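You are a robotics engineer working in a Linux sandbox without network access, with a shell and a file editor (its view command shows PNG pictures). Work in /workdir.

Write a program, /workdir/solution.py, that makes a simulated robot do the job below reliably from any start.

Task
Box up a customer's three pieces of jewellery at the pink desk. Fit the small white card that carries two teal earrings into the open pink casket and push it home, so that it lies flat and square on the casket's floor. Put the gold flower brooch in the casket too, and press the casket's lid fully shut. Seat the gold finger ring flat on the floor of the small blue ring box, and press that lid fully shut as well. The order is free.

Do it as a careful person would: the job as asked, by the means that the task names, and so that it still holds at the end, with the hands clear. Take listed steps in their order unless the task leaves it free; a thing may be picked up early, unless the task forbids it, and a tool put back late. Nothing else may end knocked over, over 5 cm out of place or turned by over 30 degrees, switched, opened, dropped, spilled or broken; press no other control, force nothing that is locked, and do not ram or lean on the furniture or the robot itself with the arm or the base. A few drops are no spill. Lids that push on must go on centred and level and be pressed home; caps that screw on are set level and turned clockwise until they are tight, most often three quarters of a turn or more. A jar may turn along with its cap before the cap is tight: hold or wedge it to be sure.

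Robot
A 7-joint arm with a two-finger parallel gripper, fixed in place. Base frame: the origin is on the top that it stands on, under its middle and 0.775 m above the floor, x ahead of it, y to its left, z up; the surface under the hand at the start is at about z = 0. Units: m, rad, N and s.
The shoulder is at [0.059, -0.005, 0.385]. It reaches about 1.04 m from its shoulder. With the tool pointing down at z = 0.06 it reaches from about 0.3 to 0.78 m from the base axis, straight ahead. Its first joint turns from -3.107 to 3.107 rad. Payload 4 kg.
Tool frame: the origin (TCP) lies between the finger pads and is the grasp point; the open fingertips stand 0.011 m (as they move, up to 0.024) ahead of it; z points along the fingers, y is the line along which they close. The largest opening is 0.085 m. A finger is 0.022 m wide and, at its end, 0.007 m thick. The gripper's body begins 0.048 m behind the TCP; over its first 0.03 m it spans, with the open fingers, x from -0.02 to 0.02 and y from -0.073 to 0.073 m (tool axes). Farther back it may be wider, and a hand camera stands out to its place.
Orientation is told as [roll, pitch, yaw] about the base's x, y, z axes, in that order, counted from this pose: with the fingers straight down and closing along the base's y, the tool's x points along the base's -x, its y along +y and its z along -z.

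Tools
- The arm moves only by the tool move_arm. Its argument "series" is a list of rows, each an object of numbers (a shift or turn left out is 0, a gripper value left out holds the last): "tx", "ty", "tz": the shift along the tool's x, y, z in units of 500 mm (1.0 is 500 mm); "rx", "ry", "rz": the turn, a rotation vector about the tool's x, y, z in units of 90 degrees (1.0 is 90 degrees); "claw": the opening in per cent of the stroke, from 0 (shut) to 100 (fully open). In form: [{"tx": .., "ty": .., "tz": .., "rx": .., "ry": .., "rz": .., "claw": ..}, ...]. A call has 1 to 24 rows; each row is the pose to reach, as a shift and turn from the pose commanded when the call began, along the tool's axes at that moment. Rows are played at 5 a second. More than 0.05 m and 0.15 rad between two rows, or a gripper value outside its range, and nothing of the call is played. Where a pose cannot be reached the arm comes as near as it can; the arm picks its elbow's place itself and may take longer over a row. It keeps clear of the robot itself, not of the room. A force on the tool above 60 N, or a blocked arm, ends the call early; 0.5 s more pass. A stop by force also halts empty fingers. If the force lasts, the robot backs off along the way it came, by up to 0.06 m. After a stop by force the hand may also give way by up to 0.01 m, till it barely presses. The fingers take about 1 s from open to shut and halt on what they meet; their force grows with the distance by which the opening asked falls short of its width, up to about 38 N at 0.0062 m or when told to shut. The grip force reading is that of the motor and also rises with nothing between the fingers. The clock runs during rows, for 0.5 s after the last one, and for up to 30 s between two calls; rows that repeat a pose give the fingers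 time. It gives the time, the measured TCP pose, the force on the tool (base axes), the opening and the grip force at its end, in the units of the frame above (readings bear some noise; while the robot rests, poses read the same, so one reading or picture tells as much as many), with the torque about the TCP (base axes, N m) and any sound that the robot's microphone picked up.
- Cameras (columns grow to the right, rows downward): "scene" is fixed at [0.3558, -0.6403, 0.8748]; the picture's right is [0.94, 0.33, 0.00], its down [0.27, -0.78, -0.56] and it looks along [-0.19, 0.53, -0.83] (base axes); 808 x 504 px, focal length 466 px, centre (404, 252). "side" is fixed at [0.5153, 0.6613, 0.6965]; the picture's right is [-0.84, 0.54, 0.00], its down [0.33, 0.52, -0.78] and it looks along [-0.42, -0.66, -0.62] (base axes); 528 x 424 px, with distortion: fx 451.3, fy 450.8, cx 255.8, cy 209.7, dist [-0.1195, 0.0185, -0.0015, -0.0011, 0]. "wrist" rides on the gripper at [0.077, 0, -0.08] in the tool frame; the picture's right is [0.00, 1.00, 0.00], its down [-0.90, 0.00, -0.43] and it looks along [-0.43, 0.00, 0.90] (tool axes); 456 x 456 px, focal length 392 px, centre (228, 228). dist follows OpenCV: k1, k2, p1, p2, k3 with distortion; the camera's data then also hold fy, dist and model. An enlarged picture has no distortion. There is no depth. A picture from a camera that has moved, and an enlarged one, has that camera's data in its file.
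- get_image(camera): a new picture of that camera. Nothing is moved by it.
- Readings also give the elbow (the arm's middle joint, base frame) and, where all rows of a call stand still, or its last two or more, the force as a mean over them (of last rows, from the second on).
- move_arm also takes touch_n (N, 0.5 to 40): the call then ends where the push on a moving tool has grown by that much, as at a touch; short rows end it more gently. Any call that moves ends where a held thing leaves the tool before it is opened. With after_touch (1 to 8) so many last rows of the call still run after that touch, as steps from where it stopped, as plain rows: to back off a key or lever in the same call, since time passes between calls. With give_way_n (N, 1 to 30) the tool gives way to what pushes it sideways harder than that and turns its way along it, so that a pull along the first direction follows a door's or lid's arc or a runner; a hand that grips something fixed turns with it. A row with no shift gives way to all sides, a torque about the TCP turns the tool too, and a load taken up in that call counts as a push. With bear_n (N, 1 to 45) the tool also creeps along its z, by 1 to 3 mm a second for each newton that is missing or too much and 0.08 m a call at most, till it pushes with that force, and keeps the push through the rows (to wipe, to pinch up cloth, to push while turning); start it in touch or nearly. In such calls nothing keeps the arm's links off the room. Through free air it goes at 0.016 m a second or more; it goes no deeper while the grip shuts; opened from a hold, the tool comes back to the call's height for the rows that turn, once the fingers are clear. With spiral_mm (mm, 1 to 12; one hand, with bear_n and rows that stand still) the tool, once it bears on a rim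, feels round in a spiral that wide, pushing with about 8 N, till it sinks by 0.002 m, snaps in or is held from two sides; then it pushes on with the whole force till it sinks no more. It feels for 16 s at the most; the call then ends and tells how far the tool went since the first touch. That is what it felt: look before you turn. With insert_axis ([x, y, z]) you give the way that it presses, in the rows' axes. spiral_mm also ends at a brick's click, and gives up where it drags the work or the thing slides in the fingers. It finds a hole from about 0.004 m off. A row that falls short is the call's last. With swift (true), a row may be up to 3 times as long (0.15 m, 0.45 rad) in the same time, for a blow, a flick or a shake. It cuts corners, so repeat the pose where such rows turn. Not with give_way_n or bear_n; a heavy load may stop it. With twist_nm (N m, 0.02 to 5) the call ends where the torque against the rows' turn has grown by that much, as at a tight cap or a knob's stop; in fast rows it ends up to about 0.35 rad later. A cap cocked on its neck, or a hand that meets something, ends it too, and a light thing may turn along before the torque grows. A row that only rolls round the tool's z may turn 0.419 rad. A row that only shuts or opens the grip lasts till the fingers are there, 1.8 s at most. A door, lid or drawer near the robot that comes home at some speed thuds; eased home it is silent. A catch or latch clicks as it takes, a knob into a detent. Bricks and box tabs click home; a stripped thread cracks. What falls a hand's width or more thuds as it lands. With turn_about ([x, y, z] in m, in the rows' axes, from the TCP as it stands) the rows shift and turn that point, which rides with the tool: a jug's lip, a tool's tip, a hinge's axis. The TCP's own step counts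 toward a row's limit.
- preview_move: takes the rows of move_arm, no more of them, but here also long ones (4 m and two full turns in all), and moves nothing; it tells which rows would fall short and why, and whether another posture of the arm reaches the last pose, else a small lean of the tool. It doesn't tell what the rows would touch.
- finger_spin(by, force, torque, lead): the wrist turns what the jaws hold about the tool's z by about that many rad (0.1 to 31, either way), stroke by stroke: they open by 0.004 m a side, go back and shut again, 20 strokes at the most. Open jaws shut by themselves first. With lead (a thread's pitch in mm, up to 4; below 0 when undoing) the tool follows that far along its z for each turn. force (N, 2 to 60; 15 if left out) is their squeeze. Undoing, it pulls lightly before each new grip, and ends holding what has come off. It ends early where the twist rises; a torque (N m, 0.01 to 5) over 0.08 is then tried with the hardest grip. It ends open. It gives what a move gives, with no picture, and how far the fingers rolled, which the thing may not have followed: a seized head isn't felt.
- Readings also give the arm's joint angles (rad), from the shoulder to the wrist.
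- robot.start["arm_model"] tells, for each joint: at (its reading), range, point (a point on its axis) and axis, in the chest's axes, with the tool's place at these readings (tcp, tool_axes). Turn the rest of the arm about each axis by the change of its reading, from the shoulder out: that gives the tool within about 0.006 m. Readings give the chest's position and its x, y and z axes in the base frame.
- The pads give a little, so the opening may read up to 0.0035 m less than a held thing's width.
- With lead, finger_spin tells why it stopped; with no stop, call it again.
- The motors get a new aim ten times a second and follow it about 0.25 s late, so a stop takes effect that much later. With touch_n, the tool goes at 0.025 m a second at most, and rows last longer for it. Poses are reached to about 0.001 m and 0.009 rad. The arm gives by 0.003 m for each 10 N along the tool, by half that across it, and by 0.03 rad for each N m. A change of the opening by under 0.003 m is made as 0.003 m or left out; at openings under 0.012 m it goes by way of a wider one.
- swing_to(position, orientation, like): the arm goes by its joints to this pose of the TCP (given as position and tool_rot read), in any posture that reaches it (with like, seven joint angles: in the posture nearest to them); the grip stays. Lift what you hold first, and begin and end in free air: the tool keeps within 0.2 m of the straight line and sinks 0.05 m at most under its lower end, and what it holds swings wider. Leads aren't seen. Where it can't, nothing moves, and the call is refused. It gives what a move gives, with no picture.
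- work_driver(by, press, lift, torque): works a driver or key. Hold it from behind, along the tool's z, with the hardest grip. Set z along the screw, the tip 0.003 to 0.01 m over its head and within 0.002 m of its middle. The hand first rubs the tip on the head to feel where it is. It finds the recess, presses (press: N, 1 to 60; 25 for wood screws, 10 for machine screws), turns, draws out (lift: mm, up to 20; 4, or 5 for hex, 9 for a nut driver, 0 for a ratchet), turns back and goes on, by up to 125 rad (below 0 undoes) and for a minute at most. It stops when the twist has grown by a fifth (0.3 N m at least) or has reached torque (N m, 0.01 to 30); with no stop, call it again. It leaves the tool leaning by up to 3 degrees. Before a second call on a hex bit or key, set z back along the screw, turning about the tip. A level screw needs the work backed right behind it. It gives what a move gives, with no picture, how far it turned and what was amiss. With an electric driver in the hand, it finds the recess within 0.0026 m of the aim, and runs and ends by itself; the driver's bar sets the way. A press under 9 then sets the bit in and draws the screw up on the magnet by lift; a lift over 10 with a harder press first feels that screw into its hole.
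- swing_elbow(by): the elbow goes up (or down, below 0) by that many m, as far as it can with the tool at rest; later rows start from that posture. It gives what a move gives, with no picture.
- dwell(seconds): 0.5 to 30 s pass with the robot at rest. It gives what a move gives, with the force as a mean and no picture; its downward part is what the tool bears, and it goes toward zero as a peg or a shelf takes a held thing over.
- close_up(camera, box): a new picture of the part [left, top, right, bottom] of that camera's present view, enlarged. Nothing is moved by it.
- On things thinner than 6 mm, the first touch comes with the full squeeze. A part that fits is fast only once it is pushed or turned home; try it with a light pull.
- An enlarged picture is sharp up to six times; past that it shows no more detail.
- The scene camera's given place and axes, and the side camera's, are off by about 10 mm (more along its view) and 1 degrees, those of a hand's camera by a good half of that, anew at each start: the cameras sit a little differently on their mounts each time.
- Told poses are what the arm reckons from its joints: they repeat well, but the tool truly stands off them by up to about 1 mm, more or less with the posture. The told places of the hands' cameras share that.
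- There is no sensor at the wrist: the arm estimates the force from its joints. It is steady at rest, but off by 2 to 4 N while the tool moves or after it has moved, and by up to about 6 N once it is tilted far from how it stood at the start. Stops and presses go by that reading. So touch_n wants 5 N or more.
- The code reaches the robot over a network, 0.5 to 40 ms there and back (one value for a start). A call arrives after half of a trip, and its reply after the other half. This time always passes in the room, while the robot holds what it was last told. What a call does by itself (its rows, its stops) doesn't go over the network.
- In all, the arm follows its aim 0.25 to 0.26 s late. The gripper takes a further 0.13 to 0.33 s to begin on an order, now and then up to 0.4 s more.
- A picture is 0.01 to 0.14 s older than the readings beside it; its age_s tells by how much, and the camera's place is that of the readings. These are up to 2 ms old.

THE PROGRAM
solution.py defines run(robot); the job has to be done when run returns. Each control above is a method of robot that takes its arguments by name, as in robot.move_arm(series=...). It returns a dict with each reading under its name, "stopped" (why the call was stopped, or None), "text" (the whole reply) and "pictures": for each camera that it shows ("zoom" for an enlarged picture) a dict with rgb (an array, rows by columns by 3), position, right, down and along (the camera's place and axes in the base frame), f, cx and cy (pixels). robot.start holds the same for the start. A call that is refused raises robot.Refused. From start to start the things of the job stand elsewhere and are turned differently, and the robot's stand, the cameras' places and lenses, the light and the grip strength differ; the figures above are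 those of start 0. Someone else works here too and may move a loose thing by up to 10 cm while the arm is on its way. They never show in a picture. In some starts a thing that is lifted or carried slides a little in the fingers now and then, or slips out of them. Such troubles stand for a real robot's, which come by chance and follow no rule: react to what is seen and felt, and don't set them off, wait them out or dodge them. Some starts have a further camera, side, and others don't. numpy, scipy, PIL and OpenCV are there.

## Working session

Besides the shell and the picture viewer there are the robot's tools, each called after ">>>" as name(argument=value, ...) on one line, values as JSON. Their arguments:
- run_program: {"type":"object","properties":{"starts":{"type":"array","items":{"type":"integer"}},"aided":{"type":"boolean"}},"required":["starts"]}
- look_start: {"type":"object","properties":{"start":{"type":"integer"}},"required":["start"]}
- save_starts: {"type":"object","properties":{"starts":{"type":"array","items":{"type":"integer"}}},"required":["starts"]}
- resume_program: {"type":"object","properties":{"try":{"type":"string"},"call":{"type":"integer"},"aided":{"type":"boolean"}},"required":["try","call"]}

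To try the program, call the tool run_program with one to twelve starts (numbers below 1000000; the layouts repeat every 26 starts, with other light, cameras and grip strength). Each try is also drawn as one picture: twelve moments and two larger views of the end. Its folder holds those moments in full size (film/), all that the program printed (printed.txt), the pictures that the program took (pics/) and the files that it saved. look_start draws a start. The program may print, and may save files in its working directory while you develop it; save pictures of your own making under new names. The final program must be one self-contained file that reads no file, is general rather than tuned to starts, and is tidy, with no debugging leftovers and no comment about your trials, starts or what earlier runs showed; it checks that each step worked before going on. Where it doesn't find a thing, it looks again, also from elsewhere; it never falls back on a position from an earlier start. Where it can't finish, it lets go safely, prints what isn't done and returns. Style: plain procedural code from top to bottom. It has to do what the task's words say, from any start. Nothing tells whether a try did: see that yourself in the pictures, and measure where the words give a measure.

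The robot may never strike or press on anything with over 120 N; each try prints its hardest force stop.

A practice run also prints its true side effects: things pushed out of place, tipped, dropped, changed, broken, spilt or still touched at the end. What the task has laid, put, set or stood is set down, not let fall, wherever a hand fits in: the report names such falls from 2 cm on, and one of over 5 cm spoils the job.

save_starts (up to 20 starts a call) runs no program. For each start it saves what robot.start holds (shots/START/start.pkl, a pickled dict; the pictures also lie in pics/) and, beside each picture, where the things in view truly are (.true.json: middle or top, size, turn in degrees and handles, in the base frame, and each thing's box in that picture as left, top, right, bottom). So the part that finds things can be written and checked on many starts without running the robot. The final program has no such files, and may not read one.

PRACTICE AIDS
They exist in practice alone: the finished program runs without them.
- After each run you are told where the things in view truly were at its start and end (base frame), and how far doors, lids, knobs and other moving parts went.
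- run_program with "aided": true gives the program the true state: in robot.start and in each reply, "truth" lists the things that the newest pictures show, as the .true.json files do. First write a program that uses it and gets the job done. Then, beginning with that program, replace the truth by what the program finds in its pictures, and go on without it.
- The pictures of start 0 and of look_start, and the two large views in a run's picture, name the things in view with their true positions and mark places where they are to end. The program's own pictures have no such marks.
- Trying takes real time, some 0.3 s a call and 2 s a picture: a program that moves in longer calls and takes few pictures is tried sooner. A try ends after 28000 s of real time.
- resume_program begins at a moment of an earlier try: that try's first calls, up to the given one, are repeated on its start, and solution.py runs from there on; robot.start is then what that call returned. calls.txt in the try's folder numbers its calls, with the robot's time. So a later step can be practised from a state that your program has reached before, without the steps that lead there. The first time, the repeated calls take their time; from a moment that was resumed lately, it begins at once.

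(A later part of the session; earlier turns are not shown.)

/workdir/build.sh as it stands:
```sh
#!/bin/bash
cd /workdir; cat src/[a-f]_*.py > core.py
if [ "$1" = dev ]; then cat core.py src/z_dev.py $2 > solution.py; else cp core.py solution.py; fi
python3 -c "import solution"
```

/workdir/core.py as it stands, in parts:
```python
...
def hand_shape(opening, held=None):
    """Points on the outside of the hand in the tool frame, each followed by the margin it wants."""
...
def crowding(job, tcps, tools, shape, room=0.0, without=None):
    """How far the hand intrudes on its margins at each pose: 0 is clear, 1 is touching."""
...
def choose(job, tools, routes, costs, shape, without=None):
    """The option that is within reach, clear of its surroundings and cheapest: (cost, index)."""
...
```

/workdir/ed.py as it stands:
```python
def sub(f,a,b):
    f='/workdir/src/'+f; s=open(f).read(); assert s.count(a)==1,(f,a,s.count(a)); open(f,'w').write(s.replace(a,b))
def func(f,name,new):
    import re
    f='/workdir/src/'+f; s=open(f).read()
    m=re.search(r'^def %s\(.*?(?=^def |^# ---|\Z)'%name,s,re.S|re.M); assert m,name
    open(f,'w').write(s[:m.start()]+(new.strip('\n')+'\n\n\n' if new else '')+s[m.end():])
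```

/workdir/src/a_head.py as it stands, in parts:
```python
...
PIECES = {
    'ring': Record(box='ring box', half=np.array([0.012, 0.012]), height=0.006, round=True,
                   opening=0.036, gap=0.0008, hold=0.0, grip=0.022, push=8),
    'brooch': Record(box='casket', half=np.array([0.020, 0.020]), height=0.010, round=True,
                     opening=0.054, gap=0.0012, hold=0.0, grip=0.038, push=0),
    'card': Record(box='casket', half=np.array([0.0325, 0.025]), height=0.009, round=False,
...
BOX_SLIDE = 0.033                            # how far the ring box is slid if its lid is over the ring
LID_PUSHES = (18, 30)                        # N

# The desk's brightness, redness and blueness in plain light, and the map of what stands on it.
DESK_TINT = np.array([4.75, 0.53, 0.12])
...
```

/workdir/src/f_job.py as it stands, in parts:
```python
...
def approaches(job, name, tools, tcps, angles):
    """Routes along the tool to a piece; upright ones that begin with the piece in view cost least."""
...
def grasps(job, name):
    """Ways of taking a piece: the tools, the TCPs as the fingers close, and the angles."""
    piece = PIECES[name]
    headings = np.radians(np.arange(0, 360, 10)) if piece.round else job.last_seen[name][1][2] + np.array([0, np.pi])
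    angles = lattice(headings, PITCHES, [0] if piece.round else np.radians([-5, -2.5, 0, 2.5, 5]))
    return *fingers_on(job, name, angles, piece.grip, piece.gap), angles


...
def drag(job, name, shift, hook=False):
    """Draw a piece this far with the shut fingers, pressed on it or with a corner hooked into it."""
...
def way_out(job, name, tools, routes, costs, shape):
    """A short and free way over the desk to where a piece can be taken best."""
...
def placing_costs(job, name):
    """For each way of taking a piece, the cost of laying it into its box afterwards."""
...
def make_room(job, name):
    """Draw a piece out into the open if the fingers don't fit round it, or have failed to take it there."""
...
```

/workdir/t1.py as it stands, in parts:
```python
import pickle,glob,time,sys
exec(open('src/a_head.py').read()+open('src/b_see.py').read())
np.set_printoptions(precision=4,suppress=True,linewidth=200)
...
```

```bash
cd /workdir && cat src/e_find.py src/z_dev.py; cat h1.py; cat lg.sh
```

```text
# ----------------------------------------------------------------------------------- finding

def wide_view(job):
    picture = job.robot.get_image(camera='wrist')['pictures']['wrist']
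    return correct(make_view(picture, hand_blocks(job), job.cast), job.fix)


def keep_view(job):
    """Take a whole picture, keep it for searching and add it to the map."""
    job.views.append(wide_view(job))
    carve(job, job.views[-1])
    del job.views[:-MAX_VIEWS]


def close_view(job, points):
    """An enlarged picture of the part of the wrist camera's view that holds these points."""
    first = job.views[0]
    lens = Record(eye=job.tcp + job.tool @ LENS, axes=job.tool @ LENS_AXES, focal=first.focal, centre=first.centre)
    pixels = project(correct(lens, job.fix), points)
    limit = min(first.rgb.shape[:2])
    size = int(np.clip(np.ptp(pixels, axis=0).max(), limit / 5, limit))
    left, top = np.clip((pixels.min(0) + pixels.max(0) - size) / 2, 0, limit - size).astype(int).tolist()
    picture = job.robot.close_up(camera='wrist', box=[left, top, left + size, top + size])['pictures']['zoom']
    return correct(make_view(picture, hand_blocks(job), job.cast), job.fix)


def survey(job):
    """Look over the desk, in two rings round the arm, for as far as the desk goes."""
    start = posture(job.tcp, job.tool)
    start[2] = max(start[2], 0.33)
    straight(job, *tool_pose(start))
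    set_fingers(job, 0.07)
    twist = 0.6 if job.views else 0.0
    rings = (0.25, 0.31, 0.26, 0.28, 0.12), (0.33, 0.34, 0.44, 0.50, 0.06)
    spots = [(np.array([radius, azimuth, height, twist, np.sin(pitch), 0]),
              ARM_AXIS + seen * np.array([np.cos(azimuth), np.sin(azimuth)]), around)
             for radius, height, pitch, seen, around in rings
             for azimuth in MAX_AZIMUTH - 0.02 - np.radians(np.arange(0, 260, 32))]
    near = list(range(len(spots) // 2))
    while near:
        index = min(near, key=lambda k: abs(spots[k][0] - posture(job.tcp, job.tool))[[0, 1, 0]].sum())
        travel(job, *tool_pose(spots.pop(index)[0]))
        job.views.append(wide_view(job))
        job.cast = colour_cast(job.views)
        for view in job.views:
            view.cast = job.cast
        carve(job, job.views[-1])
        near = [k for k, (_, seen, around) in enumerate(spots)
                if max(bare_share(job, seen, 0.06), bare_share(job, seen, around)) > 0.12 or len(job.views) < 3]
    job.fix = calibrate(job.views, job.opening)
    for view in job.views:
        correct(view, job.fix)
    recarve(job)
    update_heights(job)


def look_at(job, target, distance, aim):
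    """Bring the camera as nearly over a point as it can be, with the point aim off the tool's axis."""
    heading, pitch, roll = lattice(np.radians(np.arange(0, 360, 15)), aim + np.radians([-30, -20, -10, 0, 10, 20]),
                                   np.radians([-25, -12, 0, 12, 25])).T
    tools = attitude(heading, pitch, roll)
    rays = tools @ [-np.sin(aim), 0, np.cos(aim)]
    eyes = target - distance * rays
    blocked = hidden(target + 0.03 * UP, eyes, solids(job)[:len(STAND)])
    costs = 8 * (1 + rays[:, 2]) + 0.5 * roll ** 2 + 3 * blocked
    for eye in job.looked_from:
        costs += ramp(np.linalg.norm(eyes - eye, axis=1), 0.1, 0.0)
    tcps = eyes - tools @ LENS
    cost, index = choose(job, tools, tcps[:, None], costs, hand_shape(job.opening, job.held))
    if cost > 8:
        return False
    travel(job, tcps[index], tools[index])
    job.looked_from.append(eyes[index])
    keep_view(job)
    return True


def extent(name, pose, base, slack):
    """Points that bound a thing and the slack round it."""
    if name in PIECES:
        return circle(max(PIECES[name].half) * 1.3 + slack, base, 8) + [*pose[:2], 0]
    box = BOXES[name]
    reach = max(box.half) + slack
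    return np.vstack([circle(1.3 * reach, 0, 8), circle(reach, box.rim + 2 * box.half[0], 8)]) + [*pose[:2], 0]


def settle_box(job, name, view, score, pose):
    """A box's pose by its edges, as (score, pose); where it was last seen wins a near tie with a new place."""
    guesses = [(pose, 0.03)] if score >= SEEN else []
    if name in job.last_seen:
        guesses.append((job.last_seen[name][1], 0.0))
    fits = []
    for guess, handicap in guesses:
        fitted, crisp = fit_edges(view, name, guess, view.blocks + box_solids(name, guess, LID_OPEN))
        fits.append((crisp - handicap, fitted))
    return max(fits, key=lambda fit: fit[0], default=(0.0, pose))


def confirm(job, name, pose, base):
    """Look closely for a thing near a pose from where the camera is, and note where it lies."""
    slack = 0.045 if name == 'casket' else 0.02
    view = close_view(job, extent(name, pose, base, slack))
    cell = 0.0004 if name in PIECES and PIECES[name].round else 0.001
    score, pose = scan(view, name, pose, slack, base, cell)[0]
    if name in BOXES:
        score, pose = settle_box(job, name, view, score, pose)
    elif floor_under(job, pose) != base:
        base = floor_under(job, pose)
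        score, pose = scan(view, name, pose, slack / 2, base, cell)[0]
    if score < SEEN:
        return False
    if name == 'card':
        pose = fit_edges(view, name, pose, view.blocks + solids(job), base)[0]
    job.poses[name] = pose
    job.last_seen[name] = base, pose
    update_heights(job)
    return True


def sightings(job, name):
    """Where the kept views may show a thing, on the desk or in an open box: (score, base, pose)."""
    found = []
    for view in job.views:
        if name not in view.peaks:
            ahead = view.axes[:, 2] / min(view.axes[2, 2], -0.5)
            peaks = scan(view, name, view.eye - ahead * view.eye[2], 0.7 * view.eye[2])
            view.peaks[name] = [(score, 0.0, pose) for score, pose in peaks]
            for box in open_boxes(job) if name in PIECES else []:
                score, pose = scan(view, name, job.poses[box], max(BOXES[box].half), BOXES[box].floor)[0]
                if inside(job, box, pose):
                    view.peaks[name].append((score + 0.2, BOXES[box].floor, pose))
        found += view.peaks[name]
    radius = 1.3 * max((BOXES.get(name) or PIECES[name]).half) + 0.015
    return [(score * (1 if base else ramp(bare_share(job, pose, radius), 0.0, 0.4)), base, pose)
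            for score, base, pose in found
            if job.desk[cells_of(circle(0.04, 0) + pose)].any() and np.linalg.norm(pose[:2] - ARM_AXIS) < 0.68]


def find(job, name):
    """Find a thing: try where it was last, then its likeliest sightings, then look from elsewhere."""
    job.poses.pop(name, None)
    job.veiled.discard(name)
    job.looked_from = []
    last = job.last_seen.get(name)
    origin = last[1][:2] if last else job.tcp[:2]
    places = [place for place in lattice(*[np.arange(-0.72, 0.73, 0.12)] * 2)
              if np.linalg.norm(place - ARM_AXIS) < 0.52 and bare_share(job, place, 0.05) > 0.3]
    places.sort(key=lambda place: np.linalg.norm(place - origin))
    places = [job.poses[box][:2] for box in open_boxes(job) if not last] + places
    rejected = []
    for _ in range(30):
        leads = [(2.0, *last)] if last and not rejected else sightings(job, name)
        leads = [lead for lead in leads if lead[0] > LIKELY and sum(
            np.linalg.norm(lead[2][:2] - spot) < 0.015 for spot in rejected) < (2 if lead[0] > 0.7 else 1)]
        if leads:
            _, base, pose = max(leads, key=lambda lead: lead[0])
            distance, aim = (0.36, 0.16) if job.held else (0.33, 0.26)
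            if look_at(job, np.r_[pose[:2], base], distance, aim) and confirm(job, name, pose, base):
                return
            rejected.append(pose[:2])
        elif places:
            look_at(job, np.r_[places.pop(0), 0], 0.36, 0.3)
        else:
            break
    raise Trouble(f'the {name} was not found')


def follow_box(job, name):
    """Settle a box's pose on its edges as the camera sees them now; tells whether they were there."""
    pose = job.poses[name]
    view = close_view(job, placed(outline(name)[0] * [1.3, 1.3, 1], pose))
    fitted, crisp = fit_edges(view, name, pose, view.blocks + solids(job))
    if crisp < 0.5 or np.linalg.norm(fitted[:2] - pose[:2]) > 0.006:
        return False
    job.poses[name] = fitted
    job.last_seen[name] = 0.0, fitted
    return True


def refresh(job, name):
    """Measure a thing again from where the camera is; if it can't be seen there, find it.

    A thing that then turns out not to have moved is only veiled from here, and keeps its pose.
    """
    base, pose = job.last_seen[name]
    seen = confirm(job, name, pose, base) if name in PIECES else follow_box(job, name)
    if not seen and name not in job.veiled:
        keep_view(job)
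        find(job, name)
        if np.linalg.norm(job.poses[name][:2] - pose[:2]) < 0.005:
            job.veiled.add(name)


def refresh_held_card(job):
    """Measure how the card sits in the fingers."""
    base, pose = held_pose(job)
    view = wide_view(job)
    fitted, crisp = fit_edges(view, 'card', pose, view.blocks[:-1], base, (0.003, 0.003, 0.08))
    if crisp > 0.8:
        job.held.offset[:2] += (fitted - pose)[:2] @ turn('z', pose[2] - job.held.turned)[:2, :2]
        job.held.turned += fitted[2] - pose[2]


def refresh_held_ring(job):
    """Measure how far along the pads the ring sits, from the two arcs that show between them."""
    base, pose = held_pose(job)
    view = wide_view(job)
    gold = colours_of(view)['gold']
    shifts = np.linspace(-0.015, 0.015, 61)
    centres = np.c_[placed(np.outer(shifts, [1, 0, 0]), pose)[:, :2], 0 * shifts + pose[2]]

    def arc(radius, z, middle):
        points = placed(circle(radius, base + z, 7, middle - 0.6, middle + 0.8), centres)
        return sample(gold, project(view, points)).mean(1)

    near = arc(0.0102, 0.003, 0) - arc(0.0135, 0.0, 0)
    far = arc(0.0088, 0.005, np.pi) - arc(0.0135, 0.006, np.pi)
    scores = np.minimum(near, far)
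    if scores.max() > 0.3:
        job.held.offset[0] += shifts[scores > 0.8 * scores.max()].mean()




# ======================= dev logging =======================
import pickle, time as _time
np.set_printoptions(precision=4, suppress=True, linewidth=200)
_D = Record(n=0, truth={}, t=0, calls=0, job=None, t0=_time.time(), log=open('log.txt', 'w'))
_N = {'ring': 'finger ring', 'brooch': 'flower brooch', 'card': 'drop earring card', 'casket': 'pink trinket casket', 'ring box': 'blue ring box'}
def _log(*a):
    print('%3d %5.1f' % (_D.calls, _D.t), *a, file=_D.log, flush=True)
_print = print
def print(*a, **k):
    if 'file' in k: return _print(*a, **k)
    _print('[%d]' % _D.calls, *a); _log('PRINT', *a)
def _true(name):
    t = _D.truth.get(_N[name])
    if t: 
        c = t.get('centre', t.get('top')); return np.array([c[0], c[1], np.radians(t['yaw'] + 90)]), c[2], t.get('tilt')
def _err(name, pose):
    t = _true(name)
    return '' if t is None or pose is None else 'err %s z%.3f' % (np.r_[(pose - t[0])[:2] * 1000, np.degrees(wrap(pose[2] - t[0][2]))].round(1), t[1])
class _Robot:
    def __init__(self, r): self.r = r; self.start = r.start; self.Refused = r.Refused
    def __getattr__(self, k):
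        def f(**kw):
            rep = getattr(self.r, k)(**kw); _D.calls += 1; _D.t = rep.get('time', _D.t)
            for t in rep.get('truth') or []: _D.truth[t['name']] = t
            if k in ('get_image', 'close_up'):
                j = _D.job; pic = dict(list(rep['pictures'].values())[0])
                pickle.dump(dict(pic=pic, kind=k, truth=rep.get('truth'), **{a: getattr(j, a, None) for a in ('fix', 'tcp', 'tool', 'opening', 'poses', 'lids', 'last_seen', 'cast')}, held=j.held and vars(j.held), blocks=hand_blocks(j)), open('v%03d.pkl' % _D.calls, 'wb'))
            elif k == 'preview_move':
                _log('  preview', rep['text'][:150].replace('\n', ' '))
            else:
                _log('   ', k[:4], len(kw.get('series', [])), {a: b for a, b in kw.items() if a != 'series'} or '', np.array(rep['position']), 'w', rep['gripper_width'], 'F', np.array(rep['ft_force']).round(1), 'q', np.array(rep['joint angles']).round(2), (rep['stopped'] or '')[:70], rep.get('sound', ''))
            return rep
        return f
def _wrap(name, after):
    f = globals()[name]
    def g(*a, **k):
        r = f(*a, **k); after(r, *a, **k); return r
    g.__name__ = name; globals()[name] = g
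def _enter(name):
    f = globals()[name]
    def g(job, *a, **k):
        _D.job = job; _log('>>', name, *[x for x in a if isinstance(x, str)]); return f(job, *a, **k)
    g.__name__ = name; globals()[name] = g
def _scan(r, view, name, centre, reach, base=0.0, cell=0.002):
    if cell < 0.002: _log('  scan', name, 'score %.2f' % r[0][0], r[0][1], _err(name, r[0][1]))
_wrap('scan', _scan)
_wrap('fit_edges', lambda r, view, name, pose, *a, **k: _log('  edges', name, 'crisp %.2f' % r[1], 'moved', np.r_[(r[0] - pose)[:2] * 1000, np.degrees(r[0][2] - pose[2])].round(1), _err(name, r[0])))
_wrap('calibrate', lambda r, *a: _log('  fix', r))
def _choose(r, job, tools, routes, costs, shape, without=None):
    import sys
    if sys._getframe(2).f_code.co_name in ('placing_costs', 'way_out', 'make_room'): return
    if r[1] is None: return _log('  choose none')
    T = tools[r[1]]; q = posture(routes[r[1], -1], T)
    _log('  choose %.2f own %.2f' % (r[0], costs[r[1]]), 'crowd', crowding(job, routes[r[1]], T[None], shape, without=without).round(2), 'head %.0f pitch %.0f roll %.0f' % tuple(np.degrees([np.arctan2(T[1, 1], T[0, 1]) + np.pi / 2, np.arctan2(T[2, 0], -T[2, 2]), np.arcsin(-T[2, 1])])), 'r %.3f az %.0f tw %.0f' % (q[0], np.degrees(q[1]), np.degrees(q[3])))
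_wrap('choose', _choose)
for _n in ('survey', 'find', 'pick', 'place', 'lies_well', 'nudge_brooch', 'shove', 'drag', 'make_room', 'unwind', 'shut', 'back_off', 'put_back', 'withdraw'): _enter(_n)
def _held(r, job):
    b, p = held_pose(job); t = _true('ring')
    _log('  held ring offset', job.held.offset, 'true rel', t and (relative(t[0], p) * 1000).round(1), t and round(t[1] - b, 4))
_wrap('refresh_held_ring', _held)
_wrap('way_out', lambda r, *a: _log('  way_out', r))
_wrap('drag', lambda r, job, name, shift, **k: _log('  dragged', shift, 'now', job.last_seen[name][1], 'true', _true(name), 'box', _true(PIECES[name].box)))
_run = run
def run(robot):
    for t in robot.start.get('truth') or []: _D.truth[t['name']] = t
    try: _run(_Robot(robot))
    finally:
        j = _D.job
        pickle.dump({a: getattr(j, a, None) for a in ('carved', 'desk', 'heights', 'poses', 'last_seen', 'fix', 'cast')}, open('map.pkl', 'wb'))
        import resource; _log('real %.0fs' % (_time.time() - _D.t0), 'MB', resource.getrusage(0).ru_maxrss // 1024, 'cast', j.cast)

# harness: force a drag of every piece, and misplace the ring
_make_room = make_room
_H = Record(done=set(), ring=0)
def make_room(job, name):
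    if name not in _H.done:
        _H.done.add(name); t = job.tried; job.tried = [np.eye(3)] * 3
        try: _make_room(job, name)
        finally: job.tried = t
    else: _make_room(job, name)
_placings = placings
def placings(job, held):
    tools, routes, costs = _placings(job, held)
    if held.name == 'ring' and job.held is held and not _H.ring:
        k = int(round(job.robot.start['position'][0] * 1e4)) % 3
        routes = routes + (tools[:, :, 0] * [1, 1, 0])[:, None] * (0.0075, -0.0075, 0.009)[k]
    return tools, routes, costs
_let_go = let_go
def let_go(job):
    _let_go(job); _H.ring = 1
#!/bin/bash
# lg.sh run_start from to [all]
f=/workdir/runs/$1/log.txt
awk -v a=$2 -v b=$3 '$1>=a && $1<=b' $f | sed -e 's/ q \[[^]]*\]//' -e 's/stopped in row \([0-9]*\): the force on the tool changed.*/TOUCH\1/' -e "s/{'touch_n': \([0-9]*\)}/t\1/" -e 's/  */ /g' | if [ -z "$4" ]; then grep -v ' move \| dwel '; else cat; fi | cut -c1-200
```

```bash
cd /workdir && cat ed.py && python3 - <<'E'
from ed import *
func('f_job.py','make_room','''def make_room(job, name):
    """Draw a piece out into the open if the fingers don't fit round it, or keep failing to take it there."""
    shape = hand_shape(PIECES[name].opening)
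    stuck = len(job.tried) in STUCK_AFTER
    for _ in range(2):
        tools, tcps, angles = grasps(job, name)
        routes, costs = approaches(job, name, tools, tcps, angles)
        costs += placing_costs(job, name)
        best = choose(job, tools, routes, costs, shape)[1]
        if not stuck and best is not None and crowding(job, routes[best], tools[best], shape).max() < 0.5:
            return
        drag(job, name, way_out(job, name, tools, routes, costs, shape))
        stuck = False
''')
sub('a_head.py',"LID_PUSHES = (18, 30)                        # N\n","LID_PUSHES = (18, 30)                        # N\nSTUCK_AFTER = (3, 5)                         # after so many failures a piece is first drawn elsewhere\n")
E
./build.sh dev && grep -n "def make_room" -A18 src/f_job.py
```

```text
def sub(f,a,b):
    f='/workdir/src/'+f; s=open(f).read(); assert s.count(a)==1,(f,a,s.count(a)); open(f,'w').write(s.replace(a,b))
def func(f,name,new):
    import re
    f='/workdir/src/'+f; s=open(f).read()
    m=re.search(r'^def %s\(.*?(?=^def |^# ---|\Z)'%name,s,re.S|re.M); assert m,name
    open(f,'w').write(s[:m.start()]+(new.strip('\n')+'\n\n\n' if new else '')+s[m.end():])
123:def make_room(job, name):
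124-    """Draw a piece out into the open if the fingers don't fit round it, or keep failing to take it there."""
125-    shape = hand_shape(PIECES[name].opening)
126-    stuck = len(job.tried) in STUCK_AFTER
127-    for _ in range(2):
128-        tools, tcps, angles = grasps(job, name)
129-        routes, costs = approaches(job, name, tools, tcps, angles)
130-        costs += placing_costs(job, name)
131-        best = choose(job, tools, routes, costs, shape)[1]
132-        if not stuck and best is not None and crowding(job, routes[best], tools[best], shape).max() < 0.5:
133-            return
134-        drag(job, name, way_out(job, name, tools, routes, costs, shape))
135-        stuck = False
136-
137-
138-def pick(job, name):
139-    """Take a piece from where it lies, in a way that also lets it be laid into its box."""
140-    piece = PIECES[name]
141-    opening = piece.grip + BOX_PLAY if job.last_seen[name][0] else piece.opening
```

>>> run_program(starts=[114,119,120,109,129,20,23,9], aided=true)

```text
start 114: the program ran to its end; ended at 343 s after 245 calls; force stops 0; side effects: none; picture: runs/032_start114/film.png
truly, at the start (base frame, m): drop earring card middle [0.316, -0.262, 0.005], turned 145.0 degrees; pink trinket casket top [0.283, -0.099, 0.024], turned -45.0 degrees; flower brooch middle [0.294, 0.181, 0.005], turned 44.0 degrees; pink trinket casket lid middle [0.327, -0.055, 0.078], turned to 100.0 degrees (shut 0.0, open 100.0); finger ring middle [0.263, -0.226, 0.003], turned 102.0 degrees; blue ring box top [0.403, -0.191, 0.012], turned -135.0 degrees; blue ring box lid middle [0.431, -0.219, 0.043], turned to 100.0 degrees (shut 0.0, open 100.0); marker cap middle [0.497, 0.114, 0.164], turned -135.0 degrees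; pompom pen middle [0.508, 0.153, 0.103], turned -135.0 degrees; pencil middle [0.527, 0.124, 0.079], turned -135.0 degrees; marker pen middle [0.497, 0.114, 0.087], turned -135.0 degrees; wire bead necklace middle [0.643, -0.03, 0.163], turned 155.0 degrees; pen pot middle [0.506, 0.134, 0.055], turned -135.0 degrees; wire bead necklace middle [0.709, -0.006, 0.181], turned 65.0 degrees; wire bead necklace middle [0.7, -0.026, 0.181], turned 65.0 degrees; lattice basket middle [0.424, 0.194, 0.061], turned -135.0 degrees
truly, at the end (base frame, m): drop earring card middle [0.29, -0.107, 0.029], turned 135.0 degrees; pink trinket casket top [0.283, -0.099, 0.024], turned -45.0 degrees; flower brooch middle [0.26, -0.075, 0.029], turned -23.0 degrees; pink trinket casket lid middle [0.283, -0.099, 0.057], turned to -0.0 degrees (shut 0.0, open 100.0); finger ring middle [0.404, -0.192, 0.015], turned -100.0 degrees; blue ring box top [0.403, -0.191, 0.012], turned -135.0 degrees; blue ring box lid middle [0.403, -0.191, 0.033], turned to -0.0 degrees (shut 0.0, open 100.0); trinket casket middle [0.283, -0.099, 0.02], turned -45.0 degrees; card terminal ok key middle [0.389, -0.031, 0.02], slid to -0.0 (shut 0.0, open 0.003); ring box middle [0.403, -0.191, 0.01], turned -135.0 degrees; card terminal middle [0.442, -0.046, 0.021], turned -127.0 degrees; marker cap middle [0.497, 0.114, 0.164], turned -135.0 degrees; owl picture tile middle [0.509, -0.306, 0.14], turned -138.0 degrees; size marker middle [0.411, 0.05, 0.009], turned -85.0 degrees; hand gel cap middle [0.569, -0.11, 0.097], turned -135.0 degrees; size marker middle [0.455, 0.026, 0.009], turned -115.0 degrees
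truly, parts that move: pink trinket casket lid turns from 0 (shut) to 100 (open) degrees: 100 at the start, -0 to 100 on the way, -0 at the end; blue ring box lid turns from 0 (shut) to 100 (open) degrees: 100 at the start, -0 to 100 on the way, -0 at the end; card terminal ok key slides from 0 (shut) to 3 (open) mm: -0 at the start, -0 to -0 on the way, -0 at the end; cash register seven key slides from 0 (shut) to 3 (open) mm: -0 at the start, -0 to -0 on the way, -0 at the end; cash register four key slides from 0 (shut) to 3 (open) mm: -0 at the start, -0 to -0 on the way, -0 at the end; cash register eight key slides from 0 (shut) to 3 (open) mm: -0 at the start, -0 to -0 on the way, -0 at the end; cash register five key slides from 0 (shut) to 3 (open) mm: -0 at the start, -0 to -0 on the way, -0 at the end; cash register six key slides from 0 (shut) to 3 (open) mm: -0 at the start, -0 to -0 on the way, -0 at the end
[70] pack: the fingers closed to 0 mm, which is not the ring
[100] pack: the ring slipped out of the fingers
[245] All three pieces are packed and both lids are shut.

start 119: the program ran to its end; ended at 283 s after 191 calls; force stops 0; side effects: none; picture: runs/032_start119/film.png
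truly, at the start (base frame, m): drop earring card middle [-0.001, -0.259, 0.005], turned 126.0 degrees; pink trinket casket top [0.13, -0.27, 0.024], turned -90.0 degrees; flower brooch middle [0.296, -0.197, 0.005], turned -148.0 degrees; pink trinket casket lid middle [0.193, -0.27, 0.078], turned to 100.0 degrees (shut 0.0, open 100.0); finger ring middle [0.155, -0.368, 0.003], turned 48.0 degrees; blue ring box top [0.15, -0.42, 0.012], turned 180.0 degrees; blue ring box lid middle [0.15, -0.46, 0.043], turned to 100.0 degrees (shut 0.0, open 100.0); marker cap middle [0.432, -0.271, 0.164], turned 180.0 degrees; pompom pen middle [0.467, -0.251, 0.103], turned 180.0 degrees; wire bead necklace middle [0.433, -0.476, 0.163], turned 110.0 degrees; pencil middle [0.46, -0.285, 0.079], turned 180.0 degrees; marker pen middle [0.432, -0.271, 0.087], turned 180.0 degrees; wire bead necklace middle [0.497, -0.506, 0.181], turned 20.0 degrees; wire bead necklace middle [0.476, -0.514, 0.181], turned 20.0 degrees; pen pot middle [0.452, -0.263, 0.055], turned 180.0 degrees; wire bead necklace middle [0.423, -0.533, 0.172], turned -160.0 degrees
truly, at the end (base frame, m): drop earring card middle [0.13, -0.281, 0.029], turned 90.0 degrees; pink trinket casket top [0.13, -0.27, 0.024], turned -90.0 degrees; flower brooch middle [0.132, -0.234, 0.029], turned 157.0 degrees; pink trinket casket lid middle [0.13, -0.27, 0.057], turned to -0.0 degrees (shut 0.0, open 100.0); finger ring middle [0.15, -0.422, 0.015], turned 60.0 degrees; blue ring box top [0.151, -0.421, 0.012], turned 180.0 degrees; blue ring box lid middle [0.151, -0.421, 0.033], turned to -0.0 degrees (shut 0.0, open 100.0); trinket casket middle [0.13, -0.27, 0.02], turned -90.0 degrees; card terminal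 ok key middle [0.253, -0.297, 0.02], slid to -0.0 (shut 0.0, open 0.003); ring box middle [0.151, -0.421, 0.01], turned 180.0 degrees; card terminal middle [0.28, -0.345, 0.021], turned -172.0 degrees; marker cap middle [0.432, -0.271, 0.164], turned 180.0 degrees; size marker middle [0.326, -0.256, 0.009], turned -130.0 degrees; owl picture tile middle [0.143, -0.576, 0.14], turned 177.0 degrees; hand gel cap middle [0.324, -0.48, 0.097], turned 180.0 degrees; size marker middle [0.34, -0.303, 0.009], turned -160.0 degrees
truly, parts that move: pink trinket casket lid turns from 0 (shut) to 100 (open) degrees: 100 at the start, -0 to 100 on the way, -0 at the end; blue ring box lid turns from 0 (shut) to 100 (open) degrees: 100 at the start, -0 to 100 on the way, -0 at the end; card terminal ok key slides from 0 (shut) to 3 (open) mm: -0 at the start, -0 to -0 on the way, -0 at the end; cash register seven key slides from 0 (shut) to 3 (open) mm: -0 at the start, -0 to -0 on the way, -0 at the end; cash register four key slides from 0 (shut) to 3 (open) mm: -0 at the start, -0 to -0 on the way, -0 at the end; cash register one key slides from 0 (shut) to 3 (open) mm: -0 at the start, -0 to -0 on the way, -0 at the end; cash register eight key slides from 0 (shut) to 3 (open) mm: -0 at the start, -0 to -0 on the way, -0 at the end; pink desk middle drawer slides from 0 (shut) to 220 (open) mm: 0 at the start, 0 to 0 on the way, 0 at the end
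[60] pack: the fingers met something over the ring
[191] All three pieces are packed and both lids are shut.

start 120: the program ran to its end; ended at 272 s after 173 calls; force stops 0; side effects: none; picture: runs/032_start120/film.png
truly, at the start (base frame, m): drop earring card middle [0.224, -0.378, 0.005], turned -30.0 degrees; pink trinket casket top [0.283, -0.099, 0.024], turned -45.0 degrees; flower brooch middle [0.254, 0.313, 0.005], turned 164.0 degrees; pink trinket casket lid middle [0.327, -0.055, 0.078], turned to 100.0 degrees (shut 0.0, open 100.0); finger ring middle [0.262, -0.442, 0.003], turned 42.0 degrees; blue ring box top [0.403, -0.191, 0.012], turned -135.0 degrees; blue ring box lid middle [0.431, -0.219, 0.043], turned to 100.0 degrees (shut 0.0, open 100.0); church picture tile middle [0.431, -0.384, 0.14], turned -133.0 degrees; owl picture tile middle [0.509, -0.306, 0.14], turned -138.0 degrees; cash register four key middle [0.5, -0.433, 0.142], slid to -0.0 (shut 0.0, open 0.003); cash register seven key middle [0.53, -0.403, 0.155], slid to -0.0 (shut 0.0, open 0.003); cash register one key middle [0.47, -0.463, 0.129], slid to -0.0 (shut 0.0, open 0.003); lace box lid middle [0.492, -0.306, 0.082], turned -133.0 degrees; cash register five key middle [0.529, -0.462, 0.142], slid to -0.0 (shut 0.0, open 0.003); cash register eight key middle [0.559, -0.433, 0.155], slid to -0.0 (shut 0.0, open 0.003); cash register two key middle [0.5, -0.492, 0.129], slid to -0.0 (shut 0.0, open 0.003)
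truly, at the end (base frame, m): drop earring card middle [0.29, -0.107, 0.029], turned -45.0 degrees; pink trinket casket top [0.283, -0.099, 0.024], turned -45.0 degrees; flower brooch middle [0.262, -0.071, 0.029], turned 67.0 degrees; pink trinket casket lid middle [0.283, -0.099, 0.057], turned to -0.0 degrees (shut 0.0, open 100.0); finger ring middle [0.404, -0.19, 0.015], turned 77.0 degrees; blue ring box top [0.404, -0.19, 0.012], turned -135.0 degrees; blue ring box lid middle [0.403, -0.19, 0.033], turned to -0.0 degrees (shut 0.0, open 100.0); trinket casket middle [0.283, -0.099, 0.02], turned -45.0 degrees; card terminal ok key middle [0.389, -0.031, 0.02], slid to -0.0 (shut 0.0, open 0.003); ring box middle [0.404, -0.19, 0.01], turned -135.0 degrees; card terminal middle [0.442, -0.046, 0.021], turned -127.0 degrees; marker cap middle [0.497, 0.114, 0.164], turned -135.0 degrees; owl picture tile middle [0.509, -0.306, 0.14], turned -138.0 degrees; size marker middle [0.411, 0.05, 0.009], turned -85.0 degrees; hand gel cap middle [0.569, -0.11, 0.097], turned -135.0 degrees; size marker middle [0.455, 0.026, 0.009], turned -115.0 degrees
truly, parts that move: pink trinket casket lid turns from 0 (shut) to 100 (open) degrees: 100 at the start, -0 to 100 on the way, -0 at the end; blue ring box lid turns from 0 (shut) to 100 (open) degrees: 100 at the start, -0 to 100 on the way, -0 at the end; cash register four key slides from 0 (shut) to 3 (open) mm: -0 at the start, -0 to -0 on the way, -0 at the end; cash register seven key slides from 0 (shut) to 3 (open) mm: -0 at the start, -0 to -0 on the way, -0 at the end; cash register one key slides from 0 (shut) to 3 (open) mm: -0 at the start, -0 to -0 on the way, -0 at the end; cash register five key slides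 from 0 (shut) to 3 (open) mm: -0 at the start, -0 to -0 on the way, -0 at the end; cash register eight key slides from 0 (shut) to 3 (open) mm: -0 at the start, -0 to -0 on the way, -0 at the end; cash register two key slides from 0 (shut) to 3 (open) mm: -0 at the start, -0 to -0 on the way, -0 at the end
[173] All three pieces are packed and both lids are shut.

start 109: the program ran to its end; ended at 372 s after 256 calls; force stops 0; side effects: none; picture: runs/032_start109/film.png
truly, at the start (base frame, m): drop earring card middle [0.226, -0.248, 0.005], turned -135.0 degrees; pink trinket casket top [0.283, -0.099, 0.024], turned -45.0 degrees; flower brooch middle [0.238, 0.109, 0.005], turned 36.0 degrees; pink trinket casket lid middle [0.327, -0.055, 0.078], turned to 100.0 degrees (shut 0.0, open 100.0); finger ring middle [0.446, -0.231, 0.003], turned -58.0 degrees; blue ring box top [0.403, -0.191, 0.012], turned -135.0 degrees; blue ring box lid middle [0.431, -0.219, 0.043], turned to 100.0 degrees (shut 0.0, open 100.0); church picture tile middle [0.431, -0.384, 0.14], turned -133.0 degrees; cash register four key middle [0.5, -0.433, 0.142], slid to -0.0 (shut 0.0, open 0.003); cash register seven key middle [0.529, -0.403, 0.155], slid to -0.0 (shut 0.0, open 0.003); cash register one key middle [0.47, -0.463, 0.129], slid to -0.0 (shut 0.0, open 0.003); owl picture tile middle [0.509, -0.306, 0.14], turned -138.0 degrees; cash register five key middle [0.529, -0.462, 0.142], slid to -0.0 (shut 0.0, open 0.003); cash register eight key middle [0.559, -0.433, 0.155], slid to -0.0 (shut 0.0, open 0.003); cash register two key middle [0.499, -0.492, 0.129], slid to -0.0 (shut 0.0, open 0.003); lace box lid middle [0.492, -0.306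, 0.082], turned -133.0 degrees
truly, at the end (base frame, m): drop earring card middle [0.291, -0.107, 0.029], turned 134.0 degrees; pink trinket casket top [0.283, -0.099, 0.024], turned -45.0 degrees; flower brooch middle [0.259, -0.076, 0.029], turned -68.0 degrees; pink trinket casket lid middle [0.283, -0.099, 0.057], turned to -0.0 degrees (shut 0.0, open 100.0); finger ring middle [0.37, -0.158, 0.015], turned 164.0 degrees; blue ring box top [0.369, -0.157, 0.012], turned -135.0 degrees; blue ring box lid middle [0.369, -0.157, 0.033], turned to -0.0 degrees (shut 0.0, open 100.0); trinket casket middle [0.283, -0.099, 0.02], turned -45.0 degrees; card terminal ok key middle [0.389, -0.031, 0.02], slid to -0.0 (shut 0.0, open 0.003); ring box middle [0.369, -0.157, 0.01], turned -135.0 degrees; card terminal middle [0.442, -0.046, 0.021], turned -127.0 degrees; marker cap middle [0.497, 0.114, 0.164], turned -135.0 degrees; owl picture tile middle [0.509, -0.306, 0.14], turned -138.0 degrees; size marker middle [0.411, 0.05, 0.009], turned -85.0 degrees; hand gel cap middle [0.569, -0.111, 0.097], turned -135.0 degrees; size marker middle [0.455, 0.026, 0.009], turned -115.0 degrees
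truly, parts that move: pink trinket casket lid turns from 0 (shut) to 100 (open) degrees: 100 at the start, -0 to 100 on the way, -0 at the end; blue ring box lid turns from 0 (shut) to 100 (open) degrees: 100 at the start, -0 to 100 on the way, -0 at the end; cash register four key slides from 0 (shut) to 3 (open) mm: -0 at the start, -0 to -0 on the way, -0 at the end; cash register seven key slides from 0 (shut) to 3 (open) mm: -0 at the start, -0 to -0 on the way, -0 at the end; cash register one key slides from 0 (shut) to 3 (open) mm: -0 at the start, -0 to -0 on the way, -0 at the end; cash register five key slides from 0 (shut) to 3 (open) mm: -0 at the start, -0 to -0 on the way, -0 at the end; cash register eight key slides from 0 (shut) to 3 (open) mm: -0 at the start, -0 to -0 on the way, -0 at the end; cash register two key slides from 0 (shut) to 3 (open) mm: -0 at the start, -0 to -0 on the way, -0 at the end
[256] All three pieces are packed and both lids are shut.

start 129: the program ran to its end; ended at 345 s after 242 calls; force stops 0; side effects: none; picture: runs/032_start129/film.png
truly, at the start (base frame, m): drop earring card middle [0.265, -0.237, 0.005], turned 113.0 degrees; pink trinket casket top [0.283, -0.099, 0.024], turned -45.0 degrees; flower brooch middle [0.293, 0.243, 0.005], turned -130.0 degrees; pink trinket casket lid middle [0.327, -0.055, 0.078], turned to 100.0 degrees (shut 0.0, open 100.0); finger ring middle [0.417, -0.264, 0.003], turned 176.0 degrees; blue ring box top [0.403, -0.191, 0.012], turned -135.0 degrees; blue ring box lid middle [0.431, -0.219, 0.043], turned to 100.0 degrees (shut 0.0, open 100.0); owl picture tile middle [0.509, -0.306, 0.14], turned -138.0 degrees; church picture tile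 middle [0.431, -0.384, 0.14], turned -133.0 degrees; cash register seven key middle [0.53, -0.403, 0.155], slid to -0.0 (shut 0.0, open 0.003); rose picture tile middle [0.586, -0.229, 0.14], turned -127.0 degrees; lace box lid middle [0.492, -0.306, 0.082], turned -133.0 degrees; cash register four key middle [0.5, -0.433, 0.142], slid to -0.0 (shut 0.0, open 0.003); cash register eight key middle [0.559, -0.433, 0.155], slid to -0.0 (shut 0.0, open 0.003); cash register one key middle [0.47, -0.463, 0.129], slid to -0.0 (shut 0.0, open 0.003); cash register five key middle [0.529, -0.462, 0.142], slid to -0.0 (shut 0.0, open 0.003)
truly, at the end (base frame, m): drop earring card middle [0.293, -0.106, 0.029], turned -45.0 degrees; pink trinket casket top [0.283, -0.099, 0.024], turned -45.0 degrees; flower brooch middle [0.264, -0.073, 0.029], turned 158.0 degrees; pink trinket casket lid middle [0.283, -0.099, 0.057], turned to -0.0 degrees (shut 0.0, open 100.0); finger ring middle [0.381, -0.167, 0.015], turned -170.0 degrees; blue ring box top [0.381, -0.167, 0.012], turned -135.0 degrees; blue ring box lid middle [0.38, -0.167, 0.033], turned to -0.0 degrees (shut 0.0, open 100.0); trinket casket middle [0.283, -0.099, 0.02], turned -45.0 degrees; card terminal ok key middle [0.389, -0.031, 0.02], slid to -0.0 (shut 0.0, open 0.003); ring box middle [0.381, -0.167, 0.01], turned -135.0 degrees; card terminal middle [0.442, -0.046, 0.021], turned -127.0 degrees; marker cap middle [0.497, 0.114, 0.164], turned -135.0 degrees; owl picture tile middle [0.509, -0.306, 0.14], turned -138.0 degrees; hand gel cap middle [0.569, -0.11, 0.097], turned -135.0 degrees; size marker middle [0.411, 0.05, 0.009], turned -85.0 degrees; church picture tile middle [0.431, -0.384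, 0.14], turned -133.0 degrees
truly, parts that move: pink trinket casket lid turns from 0 (shut) to 100 (open) degrees: 100 at the start, -0 to 100 on the way, -0 at the end; blue ring box lid turns from 0 (shut) to 100 (open) degrees: 100 at the start, -0 to 100 on the way, -0 at the end; cash register seven key slides from 0 (shut) to 3 (open) mm: -0 at the start, -0 to -0 on the way, -0 at the end; cash register four key slides from 0 (shut) to 3 (open) mm: -0 at the start, -0 to -0 on the way, -0 at the end; cash register eight key slides from 0 (shut) to 3 (open) mm: -0 at the start, -0 to -0 on the way, -0 at the end; cash register one key slides from 0 (shut) to 3 (open) mm: -0 at the start, -0 to -0 on the way, -0 at the end; cash register five key slides from 0 (shut) to 3 (open) mm: -0 at the start, -0 to -0 on the way, -0 at the end; card terminal ok key slides from 0 (shut) to 3 (open) mm: -0 at the start, -0 to -0 on the way, -0 at the end
[128] pack: the brooch slipped out of the fingers
[181] pack: the fingers closed to 0 mm, which is not the card
[242] All three pieces are packed and both lids are shut.

start 20: the program ran to its end; ended at 312 s after 214 calls; force stops 0; side effects: none; picture: runs/032_start20/film.png
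truly, at the start (base frame, m): drop earring card middle [0.345, -0.523, 0.005], turned -126.0 degrees; pink trinket casket top [0.283, -0.099, 0.024], turned -45.0 degrees; flower brooch middle [0.22, 0.172, 0.005], turned -145.0 degrees; pink trinket casket lid middle [0.327, -0.055, 0.078], turned to 100.0 degrees (shut 0.0, open 100.0); finger ring middle [0.288, -0.209, 0.003], turned -122.0 degrees; blue ring box top [0.403, -0.191, 0.012], turned -135.0 degrees; blue ring box lid middle [0.431, -0.219, 0.043], turned to 100.0 degrees (shut 0.0, open 100.0); rose picture tile middle [0.586, -0.229, 0.14], turned -127.0 degrees; owl picture tile middle [0.509, -0.306, 0.14], turned -138.0 degrees; wire bead necklace middle [0.667, -0.097, 0.163], turned -115.0 degrees; hand gel cap middle [0.569, -0.11, 0.097], turned -135.0 degrees; wire bead necklace middle [0.676, -0.077, 0.172], turned -115.0 degrees; wire bead necklace middle [0.643, -0.03, 0.163], turned 155.0 degrees; cash register seven key middle [0.53, -0.403, 0.155], slid to -0.0 (shut 0.0, open 0.003); lace box lid middle [0.492, -0.306, 0.082], turned -133.0 degrees; wire bead necklace middle [0.7, -0.026, 0.181], turned 65.0 degrees
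truly, at the end (base frame, m): drop earring card middle [0.291, -0.108, 0.029], turned 135.0 degrees; pink trinket casket top [0.282, -0.098, 0.024], turned -45.0 degrees; flower brooch middle [0.257, -0.073, 0.029], turned 127.0 degrees; pink trinket casket lid middle [0.282, -0.098, 0.057], turned to -0.0 degrees (shut 0.0, open 100.0); finger ring middle [0.405, -0.19, 0.015], turned -108.0 degrees; blue ring box top [0.404, -0.189, 0.012], turned -135.0 degrees; blue ring box lid middle [0.404, -0.189, 0.033], turned to -0.0 degrees (shut 0.0, open 100.0); trinket casket middle [0.282, -0.098, 0.02], turned -45.0 degrees; card terminal ok key middle [0.389, -0.031, 0.02], slid to -0.0 (shut 0.0, open 0.003); ring box middle [0.404, -0.189, 0.01], turned -135.0 degrees; card terminal middle [0.442, -0.046, 0.021], turned -127.0 degrees; marker cap middle [0.497, 0.114, 0.164], turned -135.0 degrees; size marker middle [0.411, 0.05, 0.009], turned -85.0 degrees; owl picture tile middle [0.509, -0.306, 0.14], turned -138.0 degrees; hand gel cap middle [0.569, -0.11, 0.097], turned -135.0 degrees; size marker middle [0.455, 0.026, 0.009], turned -115.0 degrees
truly, parts that move: pink trinket casket lid turns from 0 (shut) to 100 (open) degrees: 100 at the start, -0 to 100 on the way, -0 at the end; blue ring box lid turns from 0 (shut) to 100 (open) degrees: 100 at the start, -0 to 100 on the way, -0 at the end; cash register seven key slides from 0 (shut) to 3 (open) mm: -0 at the start, -0 to -0 on the way, -0 at the end; card terminal ok key slides from 0 (shut) to 3 (open) mm: -0 at the start, -0 to -0 on the way, -0 at the end; cash register four key slides from 0 (shut) to 3 (open) mm: -0 at the start, -0 to -0 on the way, -0 at the end; cash register eight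 key slides from 0 (shut) to 3 (open) mm: -0 at the start, -0 to -0 on the way, -0 at the end; cash register one key slides from 0 (shut) to 3 (open) mm: -0 at the start, -0 to -0 on the way, -0 at the end; cash register two key slides from 0 (shut) to 3 (open) mm: -0 at the start, -0 to -0 on the way, -0 at the end
[115] pack: the fingers closed to 0 mm, which is not the brooch
[214] All three pieces are packed and both lids are shut.

start 23: the program ran to its end; ended at 2591 s after 1741 calls; force stops 0; side effects: none; picture: runs/032_start23/film.png
truly, at the start (base frame, m): drop earring card middle [0.33, 0.24, 0.005], turned -63.0 degrees; pink trinket casket top [0.099, 0.283, 0.024], turned 45.0 degrees; flower brooch middle [-0.085, 0.239, 0.005], turned -40.0 degrees; pink trinket casket lid middle [0.054, 0.327, 0.078], turned to 100.0 degrees (shut 0.0, open 100.0); finger ring middle [0.139, 0.218, 0.003], turned -20.0 degrees; blue ring box top [0.191, 0.403, 0.012], turned -45.0 degrees; blue ring box lid middle [0.219, 0.431, 0.043], turned to 100.0 degrees (shut 0.0, open 100.0); wire bead necklace middle [0.03, 0.643, 0.163], turned -115.0 degrees; marker cap middle [-0.114, 0.497, 0.164], turned -45.0 degrees; wire bead necklace middle [0.077, 0.676, 0.172], turned -25.0 degrees; hand gel cap middle [0.11, 0.569, 0.097], turned -45.0 degrees; wire bead necklace middle [0.097, 0.667, 0.163], turned -25.0 degrees; wire bead necklace middle [0.026, 0.7, 0.181], turned 155.0 degrees; wire bead necklace middle [0.006, 0.709, 0.181], turned 155.0 degrees; rose picture tile middle [0.229, 0.586, 0.14], turned -37.0 degrees; pompom pen middle [-0.153, 0.508, 0.103], turned -45.0 degrees
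truly, at the end (base frame, m): drop earring card middle [0.195, 0.342, 0.005], turned 75.0 degrees; pink trinket casket top [0.099, 0.283, 0.024], turned 45.0 degrees; flower brooch middle [-0.085, 0.239, 0.005], turned -40.0 degrees; pink trinket casket lid middle [0.054, 0.327, 0.078], turned to 100.0 degrees (shut 0.0, open 100.0); finger ring middle [0.213, 0.384, 0.011], turned -131.0 degrees; blue ring box top [0.191, 0.403, 0.012], turned -45.0 degrees; blue ring box lid middle [0.219, 0.432, 0.043], turned to 100.0 degrees (shut 0.0, open 100.0); gold hair clip middle [-0.274, 0.125, 0.006], turned 43.0 degrees; nail varnish middle [-0.171, 0.375, 0.04], turned -47.0 degrees; nail varnish middle [-0.195, 0.399, 0.04], turned -43.0 degrees; nail varnish middle [-0.219, 0.424, 0.04], turned -43.0 degrees; lattice basket middle [-0.194, 0.424, 0.061], turned -45.0 degrees; nail varnish middle [-0.243, 0.448, 0.04], turned -45.0 degrees; nail varnish middle [-0.146, 0.401, 0.04], turned -45.0 degrees; nail varnish middle [-0.17, 0.425, 0.04], turned -43.0 degrees; nail varnish middle [-0.193, 0.449, 0.04], turned -45.0 degrees
truly, parts that move: pink trinket casket lid turns from 0 (shut) to 100 (open) degrees: 100 at the start, 100 to 100 on the way, 100 at the end; blue ring box lid turns from 0 (shut) to 100 (open) degrees: 100 at the start, 100 to 100 on the way, 100 at the end; card terminal ok key slides from 0 (shut) to 3 (open) mm: -0 at the start, -0 to -0 on the way, -0 at the end; cash register seven key slides from 0 (shut) to 3 (open) mm: -0 at the start, -0 to -0 on the way, -0 at the end; cash register four key slides from 0 (shut) to 3 (open) mm: -0 at the start, -0 to -0 on the way, -0 at the end; cash register eight key slides from 0 (shut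) to 3 (open) mm: -0 at the start, -0 to -0 on the way, -0 at the end; cash register one key slides from 0 (shut) to 3 (open) mm: -0 at the start, -0 to -0 on the way, -0 at the end; cash register five key slides from 0 (shut) to 3 (open) mm: -0 at the start, -0 to -0 on the way, -0 at the end
[47] pack: the ring slipped out of the fingers
[71] pack: the ring slipped out of the fingers
[182] pack: the ring was not found
[304] pack: the ring was not found
[425] pack: the ring was not found
[600] pack: the ring was not found
[727] pack: the ring was not found
[918] pack: the ring was not found
[934] pack: no way of holding the hand is within reach
[950] pack: no way of holding the hand is within reach
[966] pack: no way of holding the hand is within reach
[982] pack: no way of holding the hand is within reach
[998] pack: no way of holding the hand is within reach
[1014] pack: no way of holding the hand is within reach
[1030] pack: no way of holding the hand is within reach
[1046] pack: no way of holding the hand is within reach
[1060] pack: the card slipped out of the fingers
[1151] pack: the card was not found
[1247] pack: the card was not found
[1346] pack: the card was not found
[1443] pack: the card was not found
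[1544] pack: the card was not found
[1640] pack: the card was not found
[1740] pack: the card was not found
[1741] Not done: the ring is not packed; the ring box is not shut; the brooch is not packed; the card is not packed; the casket is not shut.

start 9: the program ran to its end; ended at 316 s after 214 calls; force stops 0; side effects: none; picture: runs/032_start9/film.png
truly, at the start (base frame, m): drop earring card middle [0.149, -0.3, 0.005], turned -163.0 degrees; pink trinket casket top [0.283, -0.099, 0.024], turned -45.0 degrees; flower brooch middle [0.356, 0.088, 0.005], turned -61.0 degrees; pink trinket casket lid middle [0.327, -0.055, 0.078], turned to 100.0 degrees (shut 0.0, open 100.0); finger ring middle [0.335, -0.467, 0.003], turned 56.0 degrees; blue ring box top [0.403, -0.191, 0.012], turned -135.0 degrees; blue ring box lid middle [0.431, -0.219, 0.043], turned to 100.0 degrees (shut 0.0, open 100.0); marker cap middle [0.497, 0.114, 0.164], turned -135.0 degrees; pompom pen middle [0.508, 0.153, 0.103], turned -135.0 degrees; wire bead necklace middle [0.643, -0.03, 0.163], turned 155.0 degrees; pencil middle [0.527, 0.124, 0.079], turned -135.0 degrees; marker pen middle [0.497, 0.114, 0.087], turned -135.0 degrees; wire bead necklace middle [0.709, -0.006, 0.181], turned 65.0 degrees; wire bead necklace middle [0.7, -0.026, 0.181], turned 65.0 degrees; pen pot middle [0.506, 0.134, 0.055], turned -135.0 degrees; wire bead necklace middle [0.676, -0.077, 0.172], turned -115.0 degrees
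truly, at the end (base frame, m): drop earring card middle [0.29, -0.107, 0.029], turned 135.0 degrees; pink trinket casket top [0.282, -0.098, 0.024], turned -45.0 degrees; flower brooch middle [0.257, -0.073, 0.029], turned -103.0 degrees; pink trinket casket lid middle [0.282, -0.098, 0.057], turned to -0.0 degrees (shut 0.0, open 100.0); blue ring box top [0.402, -0.192, 0.012], turned -135.0 degrees; blue ring box lid middle [0.402, -0.192, 0.033], turned to -0.0 degrees (shut 0.0, open 100.0); trinket casket middle [0.282, -0.098, 0.02], turned -45.0 degrees; card terminal ok key middle [0.389, -0.031, 0.02], slid to -0.0 (shut 0.0, open 0.003); ring box middle [0.402, -0.192, 0.01], turned -135.0 degrees; card terminal middle [0.442, -0.046, 0.021], turned -127.0 degrees; marker cap middle [0.497, 0.114, 0.164], turned -135.0 degrees; owl picture tile middle [0.509, -0.306, 0.14], turned -138.0 degrees; size marker middle [0.411, 0.05, 0.009], turned -85.0 degrees; hand gel cap middle [0.569, -0.11, 0.097], turned -135.0 degrees; size marker middle [0.455, 0.026, 0.009], turned -115.0 degrees; church picture tile middle [0.431, -0.384, 0.14], turned -133.0 degrees
truly, parts that move: pink trinket casket lid turns from 0 (shut) to 100 (open) degrees: 100 at the start, -0 to 100 on the way, -0 at the end; blue ring box lid turns from 0 (shut) to 100 (open) degrees: 100 at the start, -0 to 100 on the way, -0 at the end; card terminal ok key slides from 0 (shut) to 3 (open) mm: -0 at the start, -0 to -0 on the way, -0 at the end; cash register seven key slides from 0 (shut) to 3 (open) mm: -0 at the start, -0 to -0 on the way, -0 at the end; cash register four key slides from 0 (shut) to 3 (open) mm: -0 at the start, -0 to -0 on the way, -0 at the end; cash register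 eight key slides from 0 (shut) to 3 (open) mm: -0 at the start, -0 to -0 on the way, -0 at the end; cash register one key slides from 0 (shut) to 3 (open) mm: -0 at the start, -0 to -0 on the way, -0 at the end; cash register two key slides from 0 (shut) to 3 (open) mm: -0 at the start, -0 to -0 on the way, -0 at the end
[75] pack: the ring slipped out of the fingers
[214] All three pieces are packed and both lids are shut.
```

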